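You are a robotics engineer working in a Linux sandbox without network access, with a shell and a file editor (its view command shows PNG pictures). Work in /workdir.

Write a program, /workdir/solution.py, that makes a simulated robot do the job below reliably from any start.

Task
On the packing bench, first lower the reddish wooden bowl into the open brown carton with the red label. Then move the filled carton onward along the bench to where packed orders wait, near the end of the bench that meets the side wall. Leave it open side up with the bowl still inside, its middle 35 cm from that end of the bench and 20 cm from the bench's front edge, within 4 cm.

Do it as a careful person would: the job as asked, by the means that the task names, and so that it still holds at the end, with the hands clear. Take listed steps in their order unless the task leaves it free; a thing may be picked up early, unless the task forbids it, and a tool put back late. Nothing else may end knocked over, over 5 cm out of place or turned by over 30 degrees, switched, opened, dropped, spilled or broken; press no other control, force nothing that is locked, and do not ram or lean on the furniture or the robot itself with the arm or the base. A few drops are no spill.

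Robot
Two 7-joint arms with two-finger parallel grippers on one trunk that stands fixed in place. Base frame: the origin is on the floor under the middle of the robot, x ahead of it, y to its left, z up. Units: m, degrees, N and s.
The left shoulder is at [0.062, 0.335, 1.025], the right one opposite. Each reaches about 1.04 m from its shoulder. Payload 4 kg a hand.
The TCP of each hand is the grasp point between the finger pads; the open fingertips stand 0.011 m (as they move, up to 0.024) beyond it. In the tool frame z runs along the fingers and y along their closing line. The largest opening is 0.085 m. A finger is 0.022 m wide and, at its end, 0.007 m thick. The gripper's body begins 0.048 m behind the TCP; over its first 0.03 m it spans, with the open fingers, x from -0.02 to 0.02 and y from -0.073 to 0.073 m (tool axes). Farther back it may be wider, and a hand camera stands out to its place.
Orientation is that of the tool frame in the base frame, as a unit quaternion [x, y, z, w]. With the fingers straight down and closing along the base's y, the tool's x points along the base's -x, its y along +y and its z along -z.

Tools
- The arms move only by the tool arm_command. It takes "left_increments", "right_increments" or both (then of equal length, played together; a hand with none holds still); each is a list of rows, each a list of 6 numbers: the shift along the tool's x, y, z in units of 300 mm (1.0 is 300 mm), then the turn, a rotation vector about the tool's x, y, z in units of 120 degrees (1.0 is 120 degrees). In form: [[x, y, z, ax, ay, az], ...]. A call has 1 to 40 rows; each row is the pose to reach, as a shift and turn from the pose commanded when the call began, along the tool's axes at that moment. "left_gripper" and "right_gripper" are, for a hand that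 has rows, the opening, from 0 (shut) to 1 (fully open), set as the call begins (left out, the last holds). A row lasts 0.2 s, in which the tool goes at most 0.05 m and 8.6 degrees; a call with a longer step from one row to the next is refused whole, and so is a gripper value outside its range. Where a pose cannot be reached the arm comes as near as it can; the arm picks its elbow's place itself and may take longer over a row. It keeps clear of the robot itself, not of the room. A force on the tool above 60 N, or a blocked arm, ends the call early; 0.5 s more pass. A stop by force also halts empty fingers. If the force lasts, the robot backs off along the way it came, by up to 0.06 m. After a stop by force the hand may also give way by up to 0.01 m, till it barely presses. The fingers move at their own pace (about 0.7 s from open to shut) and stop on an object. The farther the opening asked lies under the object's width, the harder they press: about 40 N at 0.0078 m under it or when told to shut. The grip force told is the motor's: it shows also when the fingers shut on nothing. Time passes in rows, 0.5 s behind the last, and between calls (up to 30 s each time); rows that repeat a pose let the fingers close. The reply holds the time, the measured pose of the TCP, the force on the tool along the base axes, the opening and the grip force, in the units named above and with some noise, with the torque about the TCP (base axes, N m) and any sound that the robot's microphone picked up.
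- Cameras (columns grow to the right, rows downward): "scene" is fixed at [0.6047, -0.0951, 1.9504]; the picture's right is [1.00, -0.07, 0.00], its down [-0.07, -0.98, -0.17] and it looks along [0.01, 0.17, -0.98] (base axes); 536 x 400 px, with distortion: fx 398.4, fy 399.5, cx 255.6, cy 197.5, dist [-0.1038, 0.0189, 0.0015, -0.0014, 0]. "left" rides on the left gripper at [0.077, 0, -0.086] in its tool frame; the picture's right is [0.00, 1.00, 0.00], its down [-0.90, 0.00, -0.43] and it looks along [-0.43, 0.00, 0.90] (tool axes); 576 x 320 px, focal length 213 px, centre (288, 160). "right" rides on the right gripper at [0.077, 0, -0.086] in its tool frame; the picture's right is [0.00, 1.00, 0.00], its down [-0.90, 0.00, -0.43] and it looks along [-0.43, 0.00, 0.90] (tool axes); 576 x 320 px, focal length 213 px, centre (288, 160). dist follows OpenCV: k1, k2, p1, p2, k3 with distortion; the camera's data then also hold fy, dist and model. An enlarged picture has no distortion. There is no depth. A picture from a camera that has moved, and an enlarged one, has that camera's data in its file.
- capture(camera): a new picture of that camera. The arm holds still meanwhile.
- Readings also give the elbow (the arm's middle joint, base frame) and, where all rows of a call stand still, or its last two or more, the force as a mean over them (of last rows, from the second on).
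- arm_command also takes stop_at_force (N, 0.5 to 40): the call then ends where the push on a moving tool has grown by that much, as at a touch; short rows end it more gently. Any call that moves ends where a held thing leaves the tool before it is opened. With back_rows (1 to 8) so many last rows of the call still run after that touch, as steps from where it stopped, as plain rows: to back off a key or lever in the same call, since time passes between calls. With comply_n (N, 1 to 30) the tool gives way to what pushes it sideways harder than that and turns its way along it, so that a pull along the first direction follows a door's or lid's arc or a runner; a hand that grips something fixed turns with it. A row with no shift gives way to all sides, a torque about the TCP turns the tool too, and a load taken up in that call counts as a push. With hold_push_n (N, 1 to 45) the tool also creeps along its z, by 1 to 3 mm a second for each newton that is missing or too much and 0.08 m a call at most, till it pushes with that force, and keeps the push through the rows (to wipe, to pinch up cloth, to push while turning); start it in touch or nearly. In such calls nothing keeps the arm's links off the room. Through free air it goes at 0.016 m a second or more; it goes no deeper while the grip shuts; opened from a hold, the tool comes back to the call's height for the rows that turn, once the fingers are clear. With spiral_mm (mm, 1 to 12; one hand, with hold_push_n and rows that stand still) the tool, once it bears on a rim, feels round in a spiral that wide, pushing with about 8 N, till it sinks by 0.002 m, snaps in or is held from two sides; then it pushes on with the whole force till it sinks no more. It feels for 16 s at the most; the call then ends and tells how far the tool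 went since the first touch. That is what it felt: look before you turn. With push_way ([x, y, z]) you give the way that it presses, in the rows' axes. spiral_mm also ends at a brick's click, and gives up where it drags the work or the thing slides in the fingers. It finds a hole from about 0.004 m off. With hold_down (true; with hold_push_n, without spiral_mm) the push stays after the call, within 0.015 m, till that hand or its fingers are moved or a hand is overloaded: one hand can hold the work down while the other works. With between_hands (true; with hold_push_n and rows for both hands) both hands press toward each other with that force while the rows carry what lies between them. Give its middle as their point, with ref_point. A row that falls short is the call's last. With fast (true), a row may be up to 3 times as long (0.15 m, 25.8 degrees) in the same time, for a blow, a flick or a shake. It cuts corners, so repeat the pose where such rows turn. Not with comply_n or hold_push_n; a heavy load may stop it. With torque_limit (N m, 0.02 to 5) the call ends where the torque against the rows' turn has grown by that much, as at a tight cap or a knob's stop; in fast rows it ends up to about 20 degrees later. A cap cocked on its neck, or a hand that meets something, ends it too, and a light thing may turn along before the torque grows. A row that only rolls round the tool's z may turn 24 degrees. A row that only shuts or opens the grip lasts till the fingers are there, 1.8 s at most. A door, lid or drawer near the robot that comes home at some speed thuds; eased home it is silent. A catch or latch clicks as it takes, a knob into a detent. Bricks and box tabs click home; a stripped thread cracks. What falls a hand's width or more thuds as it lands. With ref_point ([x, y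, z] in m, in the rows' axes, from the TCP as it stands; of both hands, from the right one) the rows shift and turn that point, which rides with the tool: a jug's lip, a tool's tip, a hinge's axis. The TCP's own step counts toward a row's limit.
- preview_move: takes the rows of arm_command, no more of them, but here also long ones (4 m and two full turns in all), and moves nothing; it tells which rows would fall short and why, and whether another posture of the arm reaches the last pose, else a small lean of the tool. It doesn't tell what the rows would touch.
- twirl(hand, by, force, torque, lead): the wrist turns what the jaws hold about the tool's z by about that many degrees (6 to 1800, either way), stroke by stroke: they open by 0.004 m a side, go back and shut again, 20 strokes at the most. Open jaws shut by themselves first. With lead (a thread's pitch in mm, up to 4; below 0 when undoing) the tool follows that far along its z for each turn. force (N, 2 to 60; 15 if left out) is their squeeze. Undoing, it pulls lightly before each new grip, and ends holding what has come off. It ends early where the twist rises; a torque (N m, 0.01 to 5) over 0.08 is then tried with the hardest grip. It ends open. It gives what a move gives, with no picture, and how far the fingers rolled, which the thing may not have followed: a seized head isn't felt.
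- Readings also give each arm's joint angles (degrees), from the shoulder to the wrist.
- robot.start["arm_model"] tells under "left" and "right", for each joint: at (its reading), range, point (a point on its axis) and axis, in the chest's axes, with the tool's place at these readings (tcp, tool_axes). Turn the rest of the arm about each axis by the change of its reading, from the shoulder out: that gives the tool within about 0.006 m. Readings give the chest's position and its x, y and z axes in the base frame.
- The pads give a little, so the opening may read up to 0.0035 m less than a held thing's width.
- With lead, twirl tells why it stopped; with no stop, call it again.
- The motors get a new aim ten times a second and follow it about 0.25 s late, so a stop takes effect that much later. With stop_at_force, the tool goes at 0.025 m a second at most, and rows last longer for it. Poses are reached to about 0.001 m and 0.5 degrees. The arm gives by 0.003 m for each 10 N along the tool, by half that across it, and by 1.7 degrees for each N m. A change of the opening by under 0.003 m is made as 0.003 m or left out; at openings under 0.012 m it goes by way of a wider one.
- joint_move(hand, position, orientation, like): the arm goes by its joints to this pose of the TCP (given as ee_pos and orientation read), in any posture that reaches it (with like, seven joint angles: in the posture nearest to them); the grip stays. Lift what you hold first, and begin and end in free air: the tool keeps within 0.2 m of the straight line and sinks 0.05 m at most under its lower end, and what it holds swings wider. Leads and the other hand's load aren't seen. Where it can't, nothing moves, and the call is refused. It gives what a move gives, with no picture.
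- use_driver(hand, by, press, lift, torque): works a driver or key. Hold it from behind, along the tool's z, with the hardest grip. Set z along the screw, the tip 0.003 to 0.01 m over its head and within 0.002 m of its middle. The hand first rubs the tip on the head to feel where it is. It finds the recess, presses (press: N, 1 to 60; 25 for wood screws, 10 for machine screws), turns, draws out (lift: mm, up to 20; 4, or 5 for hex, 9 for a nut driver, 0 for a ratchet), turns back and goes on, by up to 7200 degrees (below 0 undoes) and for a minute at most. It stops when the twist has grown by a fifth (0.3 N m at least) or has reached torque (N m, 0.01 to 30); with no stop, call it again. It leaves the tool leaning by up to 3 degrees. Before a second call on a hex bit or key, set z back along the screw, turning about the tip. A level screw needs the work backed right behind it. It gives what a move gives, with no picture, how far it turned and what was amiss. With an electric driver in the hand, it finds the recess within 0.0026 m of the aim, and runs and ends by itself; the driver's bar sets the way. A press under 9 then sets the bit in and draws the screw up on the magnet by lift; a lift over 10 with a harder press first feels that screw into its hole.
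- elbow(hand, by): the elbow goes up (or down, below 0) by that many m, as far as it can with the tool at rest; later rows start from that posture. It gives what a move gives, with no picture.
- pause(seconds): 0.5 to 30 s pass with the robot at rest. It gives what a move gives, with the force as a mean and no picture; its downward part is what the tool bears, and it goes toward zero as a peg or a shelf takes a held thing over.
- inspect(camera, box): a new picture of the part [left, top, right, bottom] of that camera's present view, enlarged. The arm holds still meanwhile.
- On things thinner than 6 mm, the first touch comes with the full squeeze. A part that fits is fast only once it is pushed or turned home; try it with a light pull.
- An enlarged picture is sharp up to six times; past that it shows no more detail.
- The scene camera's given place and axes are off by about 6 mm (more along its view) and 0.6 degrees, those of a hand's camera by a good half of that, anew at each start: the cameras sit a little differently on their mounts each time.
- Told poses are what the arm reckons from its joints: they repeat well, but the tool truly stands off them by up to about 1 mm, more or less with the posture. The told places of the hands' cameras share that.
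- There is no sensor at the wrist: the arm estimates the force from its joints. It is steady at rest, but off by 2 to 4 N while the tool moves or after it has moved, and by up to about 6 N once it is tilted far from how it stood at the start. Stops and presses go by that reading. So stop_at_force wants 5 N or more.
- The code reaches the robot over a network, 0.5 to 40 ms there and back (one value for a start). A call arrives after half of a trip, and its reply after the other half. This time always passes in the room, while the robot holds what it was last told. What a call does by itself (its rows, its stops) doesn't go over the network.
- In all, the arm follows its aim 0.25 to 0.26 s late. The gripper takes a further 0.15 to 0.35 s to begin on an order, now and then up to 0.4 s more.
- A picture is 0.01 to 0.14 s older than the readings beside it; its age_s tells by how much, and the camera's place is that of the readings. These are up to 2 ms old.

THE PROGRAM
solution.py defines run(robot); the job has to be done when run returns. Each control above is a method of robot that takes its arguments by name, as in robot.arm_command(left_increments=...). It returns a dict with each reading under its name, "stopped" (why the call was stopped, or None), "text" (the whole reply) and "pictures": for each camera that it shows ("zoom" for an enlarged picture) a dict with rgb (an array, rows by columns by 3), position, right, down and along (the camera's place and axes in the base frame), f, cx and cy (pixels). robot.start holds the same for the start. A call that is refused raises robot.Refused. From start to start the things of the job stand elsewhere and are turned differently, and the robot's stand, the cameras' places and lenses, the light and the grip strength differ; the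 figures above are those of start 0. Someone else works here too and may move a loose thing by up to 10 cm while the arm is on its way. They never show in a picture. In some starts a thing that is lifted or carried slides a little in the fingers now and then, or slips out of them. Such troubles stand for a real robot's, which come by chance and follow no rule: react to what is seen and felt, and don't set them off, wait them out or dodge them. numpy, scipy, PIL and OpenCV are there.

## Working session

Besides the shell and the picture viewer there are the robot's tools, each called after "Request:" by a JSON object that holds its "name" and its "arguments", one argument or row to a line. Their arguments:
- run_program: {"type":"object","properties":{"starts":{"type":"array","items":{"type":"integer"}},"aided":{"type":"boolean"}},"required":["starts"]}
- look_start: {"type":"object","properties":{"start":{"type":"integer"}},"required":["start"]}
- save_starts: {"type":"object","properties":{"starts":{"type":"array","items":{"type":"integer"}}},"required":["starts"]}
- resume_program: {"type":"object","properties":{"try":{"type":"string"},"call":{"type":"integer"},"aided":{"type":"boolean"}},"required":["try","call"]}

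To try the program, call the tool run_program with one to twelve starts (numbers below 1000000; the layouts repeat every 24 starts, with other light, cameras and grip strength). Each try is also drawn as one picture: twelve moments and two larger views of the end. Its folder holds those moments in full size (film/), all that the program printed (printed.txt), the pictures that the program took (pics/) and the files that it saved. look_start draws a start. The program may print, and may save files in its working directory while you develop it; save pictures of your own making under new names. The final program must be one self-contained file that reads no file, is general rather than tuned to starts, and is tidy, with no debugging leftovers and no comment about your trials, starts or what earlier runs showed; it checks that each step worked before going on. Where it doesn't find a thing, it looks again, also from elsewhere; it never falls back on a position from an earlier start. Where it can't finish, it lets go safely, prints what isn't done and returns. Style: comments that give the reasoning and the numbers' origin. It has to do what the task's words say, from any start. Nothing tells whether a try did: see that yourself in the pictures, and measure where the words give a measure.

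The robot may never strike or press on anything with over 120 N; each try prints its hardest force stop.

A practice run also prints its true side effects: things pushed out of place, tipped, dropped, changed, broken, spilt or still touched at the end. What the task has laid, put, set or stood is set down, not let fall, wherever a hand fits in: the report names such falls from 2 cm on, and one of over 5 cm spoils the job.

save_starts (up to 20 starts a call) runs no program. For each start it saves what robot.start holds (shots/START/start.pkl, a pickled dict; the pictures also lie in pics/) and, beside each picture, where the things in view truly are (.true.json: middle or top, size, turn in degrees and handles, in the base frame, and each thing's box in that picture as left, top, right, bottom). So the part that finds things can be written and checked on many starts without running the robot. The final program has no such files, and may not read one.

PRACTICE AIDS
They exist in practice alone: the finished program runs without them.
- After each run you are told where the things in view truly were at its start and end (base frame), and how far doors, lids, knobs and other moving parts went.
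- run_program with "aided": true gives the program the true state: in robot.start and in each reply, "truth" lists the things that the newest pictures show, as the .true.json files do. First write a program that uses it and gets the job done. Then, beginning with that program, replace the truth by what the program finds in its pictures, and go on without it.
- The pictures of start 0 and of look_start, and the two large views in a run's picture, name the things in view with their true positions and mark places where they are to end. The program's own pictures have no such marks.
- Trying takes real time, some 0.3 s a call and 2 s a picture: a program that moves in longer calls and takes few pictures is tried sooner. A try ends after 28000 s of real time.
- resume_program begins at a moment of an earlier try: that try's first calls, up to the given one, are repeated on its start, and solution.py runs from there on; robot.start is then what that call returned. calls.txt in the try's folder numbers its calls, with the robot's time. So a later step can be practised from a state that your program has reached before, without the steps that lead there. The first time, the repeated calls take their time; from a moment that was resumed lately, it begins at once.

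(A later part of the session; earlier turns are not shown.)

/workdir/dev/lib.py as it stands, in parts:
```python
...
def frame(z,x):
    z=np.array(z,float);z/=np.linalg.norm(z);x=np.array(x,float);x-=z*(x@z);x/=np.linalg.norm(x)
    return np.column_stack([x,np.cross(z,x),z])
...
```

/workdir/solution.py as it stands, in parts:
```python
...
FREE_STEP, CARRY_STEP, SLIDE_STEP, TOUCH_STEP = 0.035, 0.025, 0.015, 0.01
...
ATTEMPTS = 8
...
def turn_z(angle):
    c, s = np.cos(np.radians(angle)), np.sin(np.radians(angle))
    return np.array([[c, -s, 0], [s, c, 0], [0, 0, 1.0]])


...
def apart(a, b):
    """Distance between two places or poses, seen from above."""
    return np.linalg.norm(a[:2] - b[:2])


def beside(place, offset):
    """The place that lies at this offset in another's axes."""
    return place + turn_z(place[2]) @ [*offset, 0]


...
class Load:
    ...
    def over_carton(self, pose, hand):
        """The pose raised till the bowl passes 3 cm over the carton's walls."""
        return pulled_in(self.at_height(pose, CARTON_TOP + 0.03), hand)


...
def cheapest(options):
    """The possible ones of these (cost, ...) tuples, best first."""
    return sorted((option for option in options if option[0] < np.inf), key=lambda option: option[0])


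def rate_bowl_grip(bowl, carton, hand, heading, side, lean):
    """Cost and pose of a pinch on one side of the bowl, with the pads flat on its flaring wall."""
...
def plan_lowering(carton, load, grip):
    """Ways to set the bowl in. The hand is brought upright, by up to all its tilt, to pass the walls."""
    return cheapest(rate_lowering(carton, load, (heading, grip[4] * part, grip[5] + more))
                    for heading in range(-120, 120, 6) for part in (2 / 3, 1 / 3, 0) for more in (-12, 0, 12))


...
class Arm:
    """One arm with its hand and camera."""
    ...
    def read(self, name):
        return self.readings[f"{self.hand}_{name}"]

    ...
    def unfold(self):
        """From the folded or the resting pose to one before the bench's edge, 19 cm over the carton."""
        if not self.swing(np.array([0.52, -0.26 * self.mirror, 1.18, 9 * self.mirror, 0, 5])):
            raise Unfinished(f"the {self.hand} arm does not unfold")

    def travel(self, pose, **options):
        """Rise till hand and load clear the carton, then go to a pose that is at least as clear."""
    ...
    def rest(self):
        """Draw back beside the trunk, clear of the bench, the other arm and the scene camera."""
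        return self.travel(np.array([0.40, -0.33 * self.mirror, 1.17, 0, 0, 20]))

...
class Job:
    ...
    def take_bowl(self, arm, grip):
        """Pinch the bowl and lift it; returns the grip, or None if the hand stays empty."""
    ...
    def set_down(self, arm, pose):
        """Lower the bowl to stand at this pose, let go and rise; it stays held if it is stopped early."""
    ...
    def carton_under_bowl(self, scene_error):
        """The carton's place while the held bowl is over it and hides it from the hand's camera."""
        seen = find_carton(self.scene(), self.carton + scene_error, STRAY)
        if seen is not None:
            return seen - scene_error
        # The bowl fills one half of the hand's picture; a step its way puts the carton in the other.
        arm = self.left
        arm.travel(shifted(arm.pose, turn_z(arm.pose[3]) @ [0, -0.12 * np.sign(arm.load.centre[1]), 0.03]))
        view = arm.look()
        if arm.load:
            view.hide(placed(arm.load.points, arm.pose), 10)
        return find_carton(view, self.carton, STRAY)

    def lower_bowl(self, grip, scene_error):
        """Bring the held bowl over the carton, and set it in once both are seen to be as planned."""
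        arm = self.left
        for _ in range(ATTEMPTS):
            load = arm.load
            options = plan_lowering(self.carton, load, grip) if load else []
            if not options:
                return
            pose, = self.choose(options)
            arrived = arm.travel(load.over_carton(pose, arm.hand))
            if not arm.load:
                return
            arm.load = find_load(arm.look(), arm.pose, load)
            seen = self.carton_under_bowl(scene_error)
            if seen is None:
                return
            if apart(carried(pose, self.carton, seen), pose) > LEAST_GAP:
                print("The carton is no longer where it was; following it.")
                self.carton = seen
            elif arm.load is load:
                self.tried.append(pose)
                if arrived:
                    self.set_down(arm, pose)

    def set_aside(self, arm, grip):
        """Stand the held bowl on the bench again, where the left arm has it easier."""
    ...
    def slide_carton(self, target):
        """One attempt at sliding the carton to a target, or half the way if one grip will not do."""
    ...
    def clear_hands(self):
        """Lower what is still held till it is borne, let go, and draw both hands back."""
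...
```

```bash
cd /workdir && python3 - <<'EOF'
s=open('solution.py').read()
def rep(a,b):
    global s
    assert s.count(a)==1,(s.count(a),a)
    s=s.replace(a,b)
rep('''        arm = self.left
        for _ in range(ATTEMPTS):
            load = arm.load
            options = plan_lowering(self.carton, load, grip) if load else []
            if not options:
                return
''','''        arm, descents = self.left, 0
        for _ in range(ATTEMPTS):
            load = arm.load
            # Two descents in vain mean a wrong measure: better to free the hand and look afresh.
            options = plan_lowering(self.carton, load, grip) if load and descents < 2 else []
            if not options:
                return
''')
rep('''                if arrived:
                    self.set_down(arm, pose)
''','''                if arrived:
                    self.set_down(arm, pose)
                    descents += 1
''')
open('solution.py','w').write(s)
EOF
cp solution.py dev/final.py
cat > dev/stage.py <<'EOF'

import builtins
np.set_printoptions(precision=3,suppress=True,linewidth=200)
def log(*a): builtins.print(*a,file=open('log.txt','a'))
def print(*a):
    builtins.print(*a); log('>>',*a)
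_move=Arm.move
def move(self,way,step=FREE_STEP,**o):
    r=_move(self,way,step,**o); s=self.readings
    T={t['name'].split()[-1]:t for t in s.get('truth',[])}
    log('%.1f'%s['time_s'],self.hand,np.array(way[-1]),'err',(self.pose-way[-1])[:3],r,(s['stopped'] or '')[:70],self.read('joint angles'),self.read('contact_force'),self.read('gripper_width'))
    return r
Arm.move=move
_fl=find_load
def find_load(view,pose,load):
    r=_fl(view,pose,load)
    if r is not load: log('load changed',r.centre-load.centre,np.degrees(np.arccos(r.frame[:,2]@load.frame[:,2])))
    return r
class Proxy:
    def __init__(self,robot):
        self._r=robot; self.start=dict(robot.pause(seconds=0.5)); self.start['pictures']=robot.capture(camera='scene')['pictures']
    def __getattr__(self,k): return getattr(self._r,k)
    def capture(self,camera):
        r=self._r.capture(camera=camera)
        log('  truth',camera,{t['name'].split()[-1]:(t['centre'],t['yaw'],t['tilt']) for t in r.get('truth',[]) if t['name'].endswith(('bowl','carton'))})
        return r
def put_bowl(job,arm,target,leans=(20,32,44,56)):
    target=np.r_[target,0]; best=[]
    for side in (-1,1):
        for lean in leans:
            for h in range(-180,180,10):
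                c,g=rate_bowl_grip(job.bowl,job.carton,arm.hand,h,side,lean)
                c2,g2=rate_bowl_grip(target,job.carton,arm.hand,h,side,lean)
                best.append((c+c2,g,g2))
    _,g,g2=cheapest(best)[0]
    if arm is job.right: job.left.rest(); arm.unfold()
    g=job.take_bowl(arm,g)
    if g is not None:
        arm.travel(arm.load.over_carton(g2,arm.hand))
        if arm.load: job.set_down(arm,g2)
_run=run
def run(robot):
    T={t['name'].split()[-1]:t for t in robot.start['truth']}
    b=np.r_[T['bowl']['centre'][:2],0]; c=np.r_[T['carton']['centre'][:2],T['carton']['yaw']]
    job=Job(robot); job.bowl,job.carton=b,c; top=T['bench']['top']; job.corner=np.r_[top[0]-0.3,top[1]-0.68,0]
    is_=lambda x,y: apart(b,np.array([x,y]))<0.002
    stage(job,is_,b,c)
    log('==== staged'); _run(Proxy(robot))
def stage(job,is_,b,c):
    def ready(): job.right.unfold(); job.right.rest(); job.left.unfold()
    if is_(0.899,-0.076): ready(); put_bowl(job,job.right,[1.0,-0.08]); job.clear_hands()
    if is_(0.859,-0.077): ready(); put_bowl(job,job.right,[0.96,-0.08]); job.clear_hands()
    if is_(0.801,-0.067): ready(); job.slide_carton(np.r_[1.01,0.26,0]); job.clear_hands()
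    if is_(0.879,-0.013): ready(); put_bowl(job,job.left,beside(c,(0.13+0.08,0))[:2]); job.clear_hands()
    lb=Job.lower_bowl; n=[0]
    def wrong(shift,blind):
        def f(self,grip,err):
            n[0]+=1
            if n[0]==1:
                d=turn_z(self.carton[2])@np.r_[shift,0]; self.carton=self.carton+d
                if blind: err=err-d
            return lb(self,grip,err)
        Job.lower_bowl=f
    if is_(0.82,-0.06): wrong([0.05,-0.05],False)
    if is_(0.767,0.003): wrong([0.0,0.04],True)
    if is_(0.849,0.016): wrong([0.0,-0.04],True)
    if is_(0.857,-0.037): wrong([0.0,0.09],True)
EOF
cat dev/final.py dev/stage.py > solution.py
```

```text
(no output)
```

Request:
{"name": "run_program", "arguments": {
  "starts": [1,19,14,0,2,3,4,7],
  "aided": true
}}

```text
start 1: the program ran to its end; ended at 140 s after 73 calls; force stops 0; side effects: none; picture: runs/013_start1/film.png
truly, at the start (base frame, m): finished cherry bowl middle [0.899, -0.076, 0.904], turned -102.0 degrees; shipping carton middle [0.852, 0.156, 0.935], turned 177.0 degrees; packing bench top [0.88, 0.13, 0.88], turned -90.0 degrees
truly, at the end (base frame, m): finished cherry bowl middle [0.779, -0.21, 0.908], turned -114.0 degrees; shipping carton middle [0.773, -0.195, 0.935], turned 177.0 degrees; packing bench top [0.88, 0.13, 0.88], turned -90.0 degrees
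truly, parts that move: parcel scale switch turns from 0 (shut) to 50 (open) degrees: 0 at the start, 0 to 0 on the way, 0 at the end; parcel scale pan slides from 0 (shut) to 12 (open) mm: -0 at the start, -0 to -0 on the way, -0 at the end
The bowl has slipped out of the fingers.
The bowl has slipped out of the fingers.
Done: the bowl is in the carton, which stands 0.3 cm from its place.

start 19: the program ran to its end; ended at 183 s after 93 calls; force stops 0; side effects: none; picture: runs/013_start19/film.png
truly, at the start (base frame, m): finished cherry bowl middle [0.859, -0.077, 0.904], turned -23.0 degrees; shipping carton middle [0.826, 0.236, 0.935], turned 62.0 degrees; packing bench top [0.88, 0.13, 0.88], turned -90.0 degrees
truly, at the end (base frame, m): finished cherry bowl middle [0.79, -0.194, 0.908], turned 5.0 degrees; shipping carton middle [0.774, -0.205, 0.935], turned 61.0 degrees; packing bench top [0.88, 0.13, 0.88], turned -90.0 degrees
truly, parts that move: parcel scale switch turns from 0 (shut) to 50 (open) degrees: 0 at the start, 0 to 0 on the way, 0 at the end; parcel scale pan slides from 0 (shut) to 12 (open) mm: -0 at the start, -0 to -0 on the way, -0 at the end
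The fingers did not get the wall; looking again.
Done: the bowl is in the carton, which stands 0.4 cm from its place.

start 14: the program ran to its end; ended at 145 s after 73 calls; force stops 0; side effects: none; picture: runs/013_start14/film.png
truly, at the start (base frame, m): finished cherry bowl middle [0.801, -0.067, 0.904], turned 160.0 degrees; shipping carton middle [0.907, 0.271, 0.935], turned -123.0 degrees; packing bench top [0.93, 0.13, 0.88], turned -90.0 degrees
truly, at the end (base frame, m): finished cherry bowl middle [0.841, -0.192, 0.908], turned -166.0 degrees; shipping carton middle [0.832, -0.195, 0.935], turned -122.0 degrees; packing bench top [0.93, 0.13, 0.88], turned -90.0 degrees
truly, parts that move: parcel scale switch turns from 0 (shut) to 50 (open) degrees: 0 at the start, 0 to 0 on the way, 0 at the end; parcel scale pan slides from 0 (shut) to 12 (open) mm: -0 at the start, -0 to -0 on the way, -0 at the end
Done: the bowl is in the carton, which stands 0.5 cm from its place.

start 0: the program ran to its end; ended at 122 s after 61 calls; force stops 0; side effects: none; picture: runs/013_start0/film.png
truly, at the start (base frame, m): finished cherry bowl middle [0.879, -0.013, 0.904], turned 164.0 degrees; shipping carton middle [0.708, 0.275, 0.935], turned -95.0 degrees; packing bench top [0.88, 0.13, 0.88], turned -90.0 degrees
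truly, at the end (base frame, m): finished cherry bowl middle [0.781, -0.187, 0.908], turned -167.0 degrees; shipping carton middle [0.779, -0.205, 0.935], turned -95.0 degrees; packing bench top [0.88, 0.13, 0.88], turned -90.0 degrees
truly, parts that move: parcel scale switch turns from 0 (shut) to 50 (open) degrees: 0 at the start, 0 to 0 on the way, 0 at the end; parcel scale pan slides from 0 (shut) to 12 (open) mm: -0 at the start, -0 to -0 on the way, -0 at the end
Done: the bowl is in the carton, which stands 0.2 cm from its place.

start 2: the program ran to its end; ended at 94 s after 48 calls; force stops 0; side effects: none; picture: runs/013_start2/film.png
truly, at the start (base frame, m): finished cherry bowl middle [0.82, -0.06, 0.904], turned 47.0 degrees; shipping carton middle [0.809, 0.315, 0.935], turned 16.0 degrees; packing bench top [0.88, 0.13, 0.88], turned -90.0 degrees
truly, at the end (base frame, m): finished cherry bowl middle [0.78, -0.212, 0.908], turned 59.0 degrees; shipping carton middle [0.777, -0.202, 0.935], turned 1.0 degrees; packing bench top [0.88, 0.13, 0.88], turned -90.0 degrees
truly, parts that move: parcel scale switch turns from 0 (shut) to 50 (open) degrees: 0 at the start, 0 to 0 on the way, 0 at the end; parcel scale pan slides from 0 (shut) to 12 (open) mm: -0 at the start, -0 to -0 on the way, -0 at the end
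The carton is no longer where it was; following it.
Done: the bowl is in the carton, which stands 0.6 cm from its place.

start 3: the program ran to its end; ended at 120 s after 62 calls; force stops 0; side effects: none; picture: runs/013_start3/film.png
truly, at the start (base frame, m): finished cherry bowl middle [0.767, 0.003, 0.904], turned 152.0 degrees; shipping carton middle [0.717, 0.297, 0.935], turned -176.0 degrees; packing bench top [0.83, 0.13, 0.88], turned -90.0 degrees
truly, at the end (base frame, m): finished cherry bowl middle [0.731, -0.18, 0.908], turned 145.0 degrees; shipping carton middle [0.732, -0.199, 0.935], turned -174.0 degrees; packing bench top [0.83, 0.13, 0.88], turned -90.0 degrees
truly, parts that move: parcel scale switch turns from 0 (shut) to 50 (open) degrees: 0 at the start, 0 to 0 on the way, 0 at the end; parcel scale pan slides from 0 (shut) to 12 (open) mm: -0 at the start, -0 to -0 on the way, -0 at the end
The bowl has slipped out of the fingers.
Something is in the bowl's way; lifting it again.
Done: the bowl is in the carton, which stands 0.4 cm from its place.

start 4: the program ran to its end; ended at 96 s after 50 calls; force stops 0; side effects: none; picture: runs/013_start4/film.png
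truly, at the start (base frame, m): finished cherry bowl middle [0.849, 0.016, 0.904], turned 31.0 degrees; shipping carton middle [0.803, 0.329, 0.935], turned 131.0 degrees; packing bench top [0.88, 0.18, 0.88], turned -90.0 degrees
truly, at the end (base frame, m): finished cherry bowl middle [0.806, -0.148, 0.908], turned -6.0 degrees; shipping carton middle [0.78, -0.15, 0.935], turned 132.0 degrees; packing bench top [0.88, 0.18, 0.88], turned -90.0 degrees
truly, parts that move: parcel scale switch turns from 0 (shut) to 50 (open) degrees: 0 at the start, 0 to 0 on the way, 0 at the end; parcel scale pan slides from 0 (shut) to 12 (open) mm: -0 at the start, -0 to -0 on the way, -0 at the end
Something is in the bowl's way; lifting it again.
Done: the bowl is in the carton, which stands 0.9 cm from its place.

start 7: the program ran to its end; ended at 157 s after 90 calls; force stops 0; side effects: none; picture: runs/013_start7/film.png
truly, at the start (base frame, m): finished cherry bowl middle [0.857, -0.037, 0.904], turned -127.0 degrees; shipping carton middle [0.717, 0.274, 0.935], turned 90.0 degrees; packing bench top [0.88, 0.13, 0.88], turned -90.0 degrees
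truly, at the end (base frame, m): finished cherry bowl middle [0.767, -0.191, 0.908], turned -93.0 degrees; shipping carton middle [0.772, -0.204, 0.935], turned 90.0 degrees; packing bench top [0.88, 0.13, 0.88], turned -90.0 degrees
truly, parts that move: parcel scale switch turns from 0 (shut) to 50 (open) degrees: 0 at the start, 0 to 0 on the way, 0 at the end; parcel scale pan slides from 0 (shut) to 12 (open) mm: -0 at the start, -0 to -0 on the way, -0 at the end
Something is in the bowl's way; lifting it again.
Something is in the bowl's way; lifting it again.
The fingers did not get the wall; looking again.
Done: the bowl is in the carton, which stands 0.2 cm from its place.
```

```bash
cd /workdir && cp dev/final.py solution.py; for n in 1 3; do echo "#### $n"; cut -c1-250 runs/013_start$n/log.txt | sed 's/  */ /g' | head -75; done
```

```text
#### 1
9.4 right [ 0.4 -0.33 1.17 0. 0. 20. ] err [ 0. -0. -0.] True [3.6, -11.3, 3.4, 97.3, 0.4, 73.6, 0.0] [0.5, 0.4, 0.6] 0.0852
20.6 left [ 0.4 0.33 1.17 0. 0. 20. ] err [ 0. -0.001 -0.001] True [4.3, -11.0, 3.4, 97.1, 0.9, 73.8, -1.0] [-0.3, 1.3, 0.8] 0.0852
26.6 right [ 0.805 -0.125 1.08 -30. 21. 44. ] err [ 0. -0. 0.001] True [36.7, 40.0, 24.4, 63.1, 13.4, 38.6, -69.4] [1.0, 1.3, -0.2] 0.0451
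28.2 right [ 0.805 -0.125 0.972 -30. 21. 44. ] err [ 0. 0. -0.001] True [40.0, 46.3, 28.9, 74.0, 14.4, 23.3, -76.6] [0.7, 0.6, 0.9] 0.0451
31.6 right [ 0.851 -0.132 0.925 -30. 21. 44. ] err [ 0. -0.001 0. ] True [34.6, 54.1, 26.3, 66.0, 12.7, 22.4, -75.1] [0.2, 0.7, 0.6] 0.0451
35.2 right [ 0.851 -0.132 1.065 -30. 21. 44. ] err [ 0. -0.001 -0. ] True [31.3, 46.5, 21.8, 52.6, 10.8, 41.4, -66.0] [0.4, -0.2, -1.9] 0.0091
>> The bowl has slipped out of the fingers.
36.3 right [ 0.905 -0.155 1.065 -30. 21. 44. ] err [-0.009 0.005 -0.001] False stopped in row 3 (right hand): the held thing left the tool; the comma [25.3, 52.9, 19.0, 38.9, 8.2, 47.0, -61.5] [0.4, 0.4, -0.2] 0.0
37.0 left [ 0.4 0.33 1.17 0. 0. 20. ] err [ 0. -0. 0.] True [4.3, -11.1, 3.5, 96.9, 0.9, 74.0, -0.8] [-1.3, 2.7, 1.3] 0.0852
42.5 right [ 0.4 -0.33 1.17 0. 0. 20. ] err [ 0. -0. 0.001] True [8.7, -11.0, 7.1, 96.5, 1.7, 74.7, -1.7] [1.2, 0.6, 0.5] 0.024
==== staged
47.4 right [ 0.67 -0.27 1.15 0. 0. 17. ] err [ 0. -0.001 0.001] True [7.9, 30.9, 3.5, 47.8, -0.4, 84.8, -5.2] [-0.4, -0.6, 1.0] 0.024
 truth right {'bowl': ([0.9, -0.083, 0.904], -109.0, 0), 'carton': ([0.852, 0.156, 0.935], 177.0, 0)}
50.4 right [ 0.6 -0.29 1.17 -20. 0. 12. ] err [-0.001 -0. -0. ] True [11.4, 24.4, 8.2, 53.8, 1.4, 90.9, -24.1] [0.3, 1.0, -0.4] 0.024
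 truth right {'bowl': ([0.9, -0.083, 0.904], -109.0, 0), 'carton': ([0.852, 0.156, 0.935], 177.0, 0)}
53.5 right [ 0.4 -0.33 1.17 0. 0. 20. ] err [-0.001 0. -0.001] True [9.2, -11.4, 7.1, 97.3, 2.2, 73.8, -2.6] [1.3, -0.3, 0.6] 0.024
60.9 left [ 0.745 0.18 1.15 -12.376 0. 25. ] err [-0.001 0. -0. ] True [12.3, 39.8, 0.1, 34.9, 0.1, 80.7, -0.1] [-1.4, 2.7, 0.1] 0.0852
 truth left {'bowl': ([0.9, -0.083, 0.904], -109.0, 0), 'carton': ([0.852, 0.156, 0.935], 177.0, 0)}
63.8 left [ 0.69 0.022 1.15 -26.08 0. 25. ] err [-0. 0. -0.] True [25.2, 39.2, -2.6, 36.4, 2.2, 79.4, -0.5] [-0.1, 2.1, 2.2] 0.0852
 truth left {'bowl': ([0.9, -0.083, 0.904], -109.0, 0), 'carton': ([0.852, 0.156, 0.935], 177.0, 0)}
 truth scene {'bowl': ([0.9, -0.083, 0.904], -109.0, 0), 'carton': ([0.852, 0.156, 0.935], 177.0, 0)}
67.6 left [ 0.797 -0.114 1.08 -40. 21. 44. ] err [-0. -0. 0.] True [35.6, 50.1, 1.5, 41.3, 15.2, 42.9, 6.3] [-2.2, 2.6, 3.5] 0.0451
69.2 left [ 0.797 -0.114 0.972 -40. 21. 44. ] err [ 0. 0. -0.] True [37.1, 53.2, 5.3, 55.1, 17.4, 25.9, 0.6] [-1.3, 3.2, 2.4] 0.0451
 truth left {'bowl': ([0.9, -0.083, 0.904], -109.0, 0), 'carton': ([0.852, 0.156, 0.935], 177.0, 0)}
72.6 left [ 0.847 -0.134 0.925 -40. 21. 44. ] err [0. 0. 0.] True [34.6, 65.5, 2.6, 36.2, 15.9, 32.8, 4.5] [-2.9, 4.3, 2.9] 0.0451
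 truth left {'bowl': ([0.9, -0.083, 0.904], -109.0, 0), 'carton': ([0.852, 0.156, 0.935], 177.0, 0)}
>> The bowl has slipped out of the fingers.
76.5 left [ 0.818 -0.114 1.065 -40. 21. 44. ] err [ 0. -0. -0.001] False stopped in row 6 (left hand): the held thing left the tool; the comman [34.0, 54.1, 0.3, 35.7, 14.7, 44.3, 8.2] [-0.6, 2.1, 0.0] 0.0
79.0 left [ 0.745 0.179 1.15 -12.437 0. 25. ] err [-0.001 -0. 0. ] True [12.0, 39.3, -0.8, 35.9, 0.3, 79.8, 0.0] [0.5, -0.1, 1.1] 0.0847
 truth left {'bowl': ([0.886, -0.058, 0.904], -119.0, 0), 'carton': ([0.852, 0.156, 0.935], 177.0, 0)}
82.6 left [ 0.689 0.019 1.15 -26.294 0. 25. ] err [ 0. -0. 0.] True [25.2, 39.7, -3.1, 35.3, 2.5, 80.1, -1.1] [0.1, 2.4, 0.5] 0.0847
 truth left {'bowl': ([0.886, -0.058, 0.904], -119.0, 0), 'carton': ([0.852, 0.156, 0.935], 177.0, 0)}
 truth scene {'bowl': ([0.886, -0.058, 0.904], -119.0, 0), 'carton': ([0.852, 0.156, 0.935], 177.0, 0)}
85.9 left [ 0.78 -0.065 1.08 -60. 21. 32. ] err [0. 0. 0.] True [25.6, 49.7, -9.6, 35.8, 8.4, 57.1, 34.7] [-0.9, 1.4, 2.9] 0.0449
87.3 left [ 0.783 -0.067 0.982 -60. 21. 32. ] err [0.001 0. 0. ] True [24.4, 51.7, -9.7, 50.1, 8.8, 40.9, 33.9] [-1.8, 0.5, 4.2] 0.0449
 truth left {'bowl': ([0.886, -0.058, 0.904], -119.0, 0), 'carton': ([0.852, 0.156, 0.935], 177.0, 0)}
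90.8 left [ 0.821 -0.09 0.927 -60. 21. 32. ] err [-0.001 -0.001 -0.001] True [25.9, 61.9, -8.8, 38.3, 9.0, 42.3, 33.9] [0.3, 2.0, 1.4] 0.0449
 truth left {'bowl': ([0.886, -0.058, 0.904], -119.0, 0), 'carton': ([0.852, 0.156, 0.935], 177.0, 0)}
94.5 left [ 0.785 -0.07 1.067 -60. 21. 32. ] err [ 0. 0. -0.001] True [25.6, 51.5, -9.8, 34.4, 8.1, 57.2, 34.6] [-2.0, 0.5, 0.2] 0.0089
97.7 left [ 0.765 0.126 1.101 -54. 0. 32. ] err [ 0.001 -0.001 -0.001] True [0.7, 46.9, -19.9, 36.3, -6.9, 74.0, 43.1] [-2.1, 0.8, 1.7] 0.0089
 truth left {'bowl': ([0.815, 0.154, 1.052], -111.0, 22), 'carton': ([0.852, 0.156, 0.935], 177.0, 0)}
 truth scene {'bowl': ([0.815, 0.154, 1.052], -111.0, 22), 'carton': ([0.852, 0.156, 0.935], 177.0, 0)}
104.8 left [ 0.819 0.12 0.961 -54. 0. 32. ] err [-0.001 -0.001 0.005] True [1.2, 58.2, -19.4, 37.6, -6.5, 62.5, 47.5] [-3.4, 0.2, 6.0] 0.0089
109.3 left [ 0.765 0.126 1.101 -54. 0. 32. ] err [ 0.001 0.001 -0.003] True [0.9, 47.5, -19.6, 35.1, -6.9, 75.1, 42.9] [-2.7, 2.0, 1.5] 0.024
111.4 left [ 0.745 0.179 1.15 -12.437 0. 25. ] err [-0. -0. -0.] True [11.3, 39.3, -2.8, 36.2, 1.9, 79.5, -0.7] [-0.9, 0.8, 1.1] 0.0852
 truth left {'bowl': ([0.859, 0.141, 0.908], -114.0, 0), 'carton': ([0.852, 0.156, 0.935], 177.0, 0)}
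113.5 left [ 0.746 0.182 1.15 -12.192 0. 25. ] err [ 0. -0. -0.001] True [11.2, 39.7, -2.7, 35.4, 2.1, 80.1, -0.3] [0.6, 0.6, 2.6] 0.0852
 truth left {'bowl': ([0.859, 0.141, 0.908], -114.0, 0), 'carton': ([0.852, 0.156, 0.935], 177.0, 0)}
115.1 left [ 0.812 0.255 1.08 -3. 0. 42. ] err [-0.001 -0. 0.001] True [6.9, 34.7, 0.6, 66.1, 3.1, 37.4, -5.7] [-0.8, 1.3, 0.6] 0.0451
116.2 left [ 0.812 0.255 1.036 -3. 0. 42. ] err [ 0.001 0.001 -0.001] True [6.9, 36.4, 0.9, 72.1, 3.6, 29.4, -5.7] [-1.4, 1.3, 1.3] 0.0451
 truth left {'bowl': ([0.859, 0.141, 0.908], -114.0, 0), 'carton': ([0.852, 0.156, 0.935], 177.0, 0)}
120.7 left [ 0.858 0.253 0.984 -3. 0. 42. ] err [0. 0.001 0. ] True [7.0, 45.3, 1.4, 64.6, 3.4, 28.1, -6.1] [-1.7, 2.0, 1.6] 0.0451
128.7 left [ 0.78 -0.099 0.984 -3. 0. 42. ] err [-0.001 0.001 0. ] True [45.5, 56.3, 20.4, 43.1, 8.7, 47.1, -40.0] [-0.4, 2.1, 0.8] 0.0041
132.1 left [ 0.733 -0.095 1.036 -3.34 -0.065 42.093] err [-0. -0.001 0. ] True [49.8, 48.4, 21.7, 50.1, 10.2, 49.1, -41.2] [-1.4, 3.4, 1.5] 0.0449
134.3 left [ 0.625 -0.086 1.15 -36.377 0. 25. ] err [ 0. 0.001 -0. ] True [36.4, 38.8, 0.7, 37.0, -0.7, 78.9, 0.3] [-0.3, 0.0, 0.9] 0.0847
 truth left {'bowl': ([0.779, -0.21, 0.908], -114.0, 0), 'carton': ([0.773, -0.195, 0.935], 177.0, 0)}
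136.2 left [ 0.625 -0.086 1.15 -36.377 0. 25. ] err [-0. 0. -0.001] True [36.4, 39.7, 0.7, 35.3, -0.7, 80.3, 0.5] [-1.0, 2.4, 2.1] 0.0847
 truth left {'bowl': ([0.779, -0.21, 0.908], -114.0, 0), 'carton': ([0.773, -0.195, 0.935], 177.0, 0)}
>> Done: the bowl is in the carton, which stands 0.3 cm from its place.
139.6 left [ 0.4 0.33 1.17 0. 0. 20. ] err [-0.001 0. 0. ] True [19.6, -12.1, 14.5, 97.3, 5.0, 74.3, -5.5] [1.8, 0.9, 1.9] 0.0847
140.3 right [ 0.4 -0.33 1.17 0. 0. 20. ] err [0. 0. 0.] True [9.2, -11.2, 7.0, 96.9, 2.2, 74.2, -2.6] [0.2, 0.6, 0.3] 0.024
#### 3
==== staged
10.6 right [ 0.67 -0.27 1.15 0. 0. 17. ] err [ 0. 0.001 -0.001] True [8.3, 30.5, 4.1, 48.8, -0.7, 83.8, -4.9] [1.0, -0.2, -0.8] 0.0851
 truth right {'bowl': ([0.767, 0.003, 0.904], 152.0, 0), 'carton': ([0.717, 0.297, 0.935], -176.0, 0)}
13.4 right [ 0.6 -0.29 1.17 -20. 0. 12. ] err [0. 0. 0.001] True [11.9, 24.5, 9.0, 53.7, 1.2, 90.9, -24.3] [2.4, 0.5, 0.4] 0.0851
 truth right {'bowl': ([0.767, 0.003, 0.904], 152.0, 0), 'carton': ([0.717, 0.297, 0.935], -176.0, 0)}
17.3 right [ 0.4 -0.33 1.17 0. 0. 20. ] err [0. 0. 0.001] True [10.0, -11.0, 7.5, 96.5, 2.7, 74.7, -2.6] [1.6, 0.1, 0.4] 0.0851
29.2 left [ 0.613 0.309 1.15 -2.204 0. 25. ] err [-0. 0. 0.] True [3.9, 14.9, 2.8, 75.2, -1.4, 65.2, 1.2] [-0.1, -0.3, 1.6] 0.0851
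 truth left {'bowl': ([0.767, 0.003, 0.904], 152.0, 0), 'carton': ([0.717, 0.297, 0.935], -176.0, 0)}
33.0 left [ 0.674 0.054 1.15 -24.191 0. 25. ] err [-0. 0. -0.001] True [22.5, 33.8, -4.2, 46.1, 3.3, 75.3, -1.5] [-0.8, 1.6, 1.1] 0.0851
 truth left {'bowl': ([0.767, 0.003, 0.904], 152.0, 0), 'carton': ([0.717, 0.297, 0.935], -176.0, 0)}
 truth scene {'bowl': ([0.767, 0.003, 0.904], 152.0, 0), 'carton': ([0.717, 0.297, 0.935], -176.0, 0)}
36.4 left [ 0.674 -0.02 1.08 -60. 21. 20. ] err [ 0. -0. 0.] True [29.7, 36.7, -7.9, 55.8, 16.1, 61.0, 24.5] [-2.3, -1.5, 0.2] 0.0451
37.7 left [ 0.674 -0.02 0.989 -60. 21. 20. ] err [ 0. -0. 0.] True [29.6, 39.0, -6.7, 68.2, 17.6, 46.6, 20.7] [-1.5, -0.4, 0.3] 0.0451
 truth left {'bowl': ([0.767, 0.003, 0.904], 152.0, 0), 'carton': ([0.717, 0.297, 0.935], -176.0, 0)}
41.1 left [ 0.704 -0.033 0.928 -60. 21. 20. ] err [ 0. -0. 0.] True [30.2, 46.6, -5.5, 65.2, 18.8, 42.0, 19.7] [-0.7, -1.6, 1.0] 0.0451
 truth left {'bowl': ([0.767, 0.003, 0.904], 152.0, 0), 'carton': ([0.717, 0.297, 0.935], -176.0, 0)}
>> The bowl has slipped out of the fingers.
44.7 left [ 0.704 -0.033 1.068 -60. 21. 20. ] err [-0. 0. -0.001] False stopped in row 6 (left hand): the held thing left the tool; the comman [29.6, 42.4, -8.0, 47.7, 16.0, 63.4, 25.7] [0.7, -0.6, 0.2] 0.0
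47.6 left [ 0.616 0.303 1.15 -2.759 0. 25. ] err [ 0.001 -0. -0. ] True [4.4, 15.4, 2.6, 74.6, -1.3, 65.1, 1.0] [-2.7, -2.0, 2.6] 0.0851
 truth left {'bowl': ([0.792, -0.001, 0.904], 137.0, 0), 'carton': ([0.717, 0.297, 0.935], -176.0, 0)}
51.5 left [ 0.675 0.043 1.15 -24.992 0. 25. ] err [-0.001 -0.001 -0.001] True [23.5, 34.7, -4.2, 44.7, 3.6, 75.8, -1.4] [0.1, -0.2, 1.4] 0.0851
 truth left {'bowl': ([0.792, -0.001, 0.904], 137.0, 0), 'carton': ([0.717, 0.297, 0.935], -176.0, 0)}
 truth scene {'bowl': ([0.792, -0.001, 0.904], 137.0, 0), 'carton': ([0.717, 0.297, 0.935], -176.0, 0)}
55.6 left [ 0.697 -0.007 1.08 -70. 21. 20. ] err [-0. 0.001 -0. ] True [22.6, 38.3, -12.8, 53.5, 11.7, 60.4, 39.6] [-0.8, 2.9, 0.6] 0.0451
56.9 left [ 0.697 -0.007 0.989 -70. 21. 20. ] err [-0. -0. -0.] True [22.5, 40.6, -11.7, 66.0, 13.3, 45.8, 37.6] [-1.1, -1.0, 2.9] 0.0451
 truth left {'bowl': ([0.792, -0.001, 0.904], 137.0, 0), 'carton': ([0.717, 0.297, 0.935], -176.0, 0)}
60.3 left [ 0.724 -0.025 0.928 -70. 21. 20. ] err [-0. 0. -0.] True [23.7, 48.1, -10.6, 62.7, 14.2, 41.7, 36.9] [0.5, -1.9, 0.7] 0.0451
 truth left {'bowl': ([0.792, -0.001, 0.904], 137.0, 0), 'carton': ([0.717, 0.297, 0.935], -176.0, 0)}
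63.9 left [ 0.724 -0.025 1.068 -70. 21. 20. ] err [ 0. 0.001 -0.001] True [24.2, 44.5, -12.2, 44.0, 12.4, 64.1, 40.2] [-0.3, -1.9, -2.1] 0.0063
67.4 left [ 0.691 0.3 1.092 -48. 7. 20. ] err [ 0.001 -0.001 -0.001] True [-9.8, 32.8, -13.9, 58.2, -3.1, 71.3, 49.3] [-0.4, -0.6, 1.3] 0.0063
 truth left {'bowl': ([0.74, 0.337, 1.047], 156.0, 16), 'carton': ([0.717, 0.297, 0.935], -176.0, 0)}
 truth scene {'bowl': ([0.74, 0.337, 1.047], 156.0, 16), 'carton': ([0.717, 0.297, 0.935], -176.0, 0)}
70.8 left [ 0.691 0.3 0.952 -48. 7. 20. ] err [ 0.001 -0. 0.095] False stopped in row 6 (left hand): the force on the tool changed by as much [-9.8, 32.6, -13.7, 66.5, -2.3, 62.5, 49.7] [-2.7, -2.1, 3.7] 0.0063
>> Something is in the bowl's way; lifting it again.
71.9 left [ 0.691 0.3 1.092 -48. 7. 20. ] err [ 0.001 0.001 -0.002] True [-10.2, 33.0, -14.0, 58.0, -3.6, 71.7, 49.0] [-0.8, 0.0, 1.3] 0.0063
73.8 left [ 0.684 0.305 1.093 -60. 7. 8. ] err [-0. -0. 0.001] True [-4.1, 38.5, -12.3, 44.3, 5.0, 87.5, 55.6] [1.4, -0.4, 0.2] 0.0063
 truth left {'bowl': ([0.733, 0.342, 1.053], 148.0, 21), 'carton': ([0.717, 0.298, 0.935], -176.0, 0)}
 truth scene {'bowl': ([0.732, 0.342, 1.052], 148.0, 21), 'carton': ([0.717, 0.298, 0.935], -176.0, 0)}
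80.5 left [ 0.684 0.305 0.953 -60. 7. 8. ] err [0. 0. 0.004] True [-5.5, 39.8, -12.2, 67.5, 5.8, 62.4, 55.1] [-1.4, 0.3, 4.2] 0.0059
85.1 left [ 0.684 0.305 1.093 -60. 7. 8. ] err [ 0.002 0.001 -0.005] True [-4.3, 39.5, -12.5, 43.4, 5.0, 88.1, 56.4] [-0.2, -0.5, 1.5] 0.0241
88.2 left [ 0.614 0.338 1.15 0.828 0. 25. ] err [ 0. -0.001 0.001] True [-2.0, 15.0, -1.7, 75.1, 0.7, 64.8, -0.5] [0.4, 1.9, 0.9] 0.0847
 truth left {'bowl': ([0.719, 0.337, 0.908], 146.0, 0), 'carton': ([0.72, 0.318, 0.935], -173.0, 0)}
90.9 left [ 0.639 0.339 1.15 0.915 0. 25. ] err [0. 0.001 0. ] True [-2.0, 18.8, -1.4, 69.9, 0.7, 66.5, -0.6] [-1.2, 1.1, 0.0] 0.0847
 truth left {'bowl': ([0.719, 0.337, 0.908], 146.0, 0), 'carton': ([0.72, 0.318, 0.935], -173.0, 0)}
92.3 left [ 0.637 0.41 1.08 6. 0. 30. ] err [-0.001 -0.001 0. ] True [-8.9, 16.9, -0.1, 88.0, -2.3, 45.0, 4.2] [0.6, 1.0, 1.6] 0.0448
93.2 left [ 0.637 0.41 1.043 6. 0. 30. ] err [-0. 0.001 0. ] True [-8.2, 18.6, 0.3, 92.4, -1.6, 39.0, 3.3] [0.4, -0.1, -0.1] 0.0448
 truth left {'bowl': ([0.719, 0.337, 0.908], 146.0, 0), 'carton': ([0.72, 0.318, 0.935], -173.0, 0)}
98.4 left [ 0.672 0.413 0.982 6. 0. 30. ] err [ 0. 0. -0.001] True [-8.4, 26.8, 0.1, 91.9, -2.2, 31.8, 3.7] [-0.5, -0.5, -0.5] 0.0448
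107.8 left [ 0.689 -0.105 0.982 6. 0. 30. ] err [-0.003 -0. -0.001] True [48.3, 54.2, 15.5, 40.2, 9.5, 66.2, -49.3] [-0.7, 0.7, 2.9] 0.0041
110.5 left [ 0.651 -0.109 1.041 5.701 0. 30.299] err [0.001 0.001 0. ] True [51.2, 48.8, 16.2, 40.5, 10.6, 71.6, -49.7] [0.8, -0.6, 0.3] 0.0448
112.7 left [ 0.612 -0.103 1.15 -38.061 0. 25. ] err [ 0. -0.001 0.001] True [37.4, 39.1, -2.1, 36.5, 1.8, 79.0, -0.8] [-0.6, -0.7, 1.3] 0.0847
 truth left {'bowl': ([0.731, -0.18, 0.908], 145.0, 0), 'carton': ([0.732, -0.199, 0.935], -174.0, 0)}
114.4 left [ 0.612 -0.103 1.15 -38.061 0. 25. ] err [-0. -0. -0.001] True [37.3, 39.6, -2.2, 35.7, 1.7, 79.9, -0.3] [-0.6, 0.1, 1.2] 0.0847
 truth left {'bowl': ([0.731, -0.18, 0.908], 145.0, 0), 'carton': ([0.732, -0.199, 0.935], -174.0, 0)}
>> Done: the bowl is in the carton, which stands 0.4 cm from its place.
118.5 left [ 0.4 0.33 1.17 0. 0. 20. ] err [ 0. -0. 0.] True [17.1, -11.5, 13.0, 96.9, 4.0, 74.4, -4.3] [-0.6, -0.8, 0.5] 0.0847
120.0 right [ 0.4 -0.33 1.17 0. 0. 20. ] err [ 0. -0. 0.] True [9.9, -11.2, 7.7, 96.9, 2.3, 74.1, -2.2] [1.2, 1.0, 0.2] 0.0851
```

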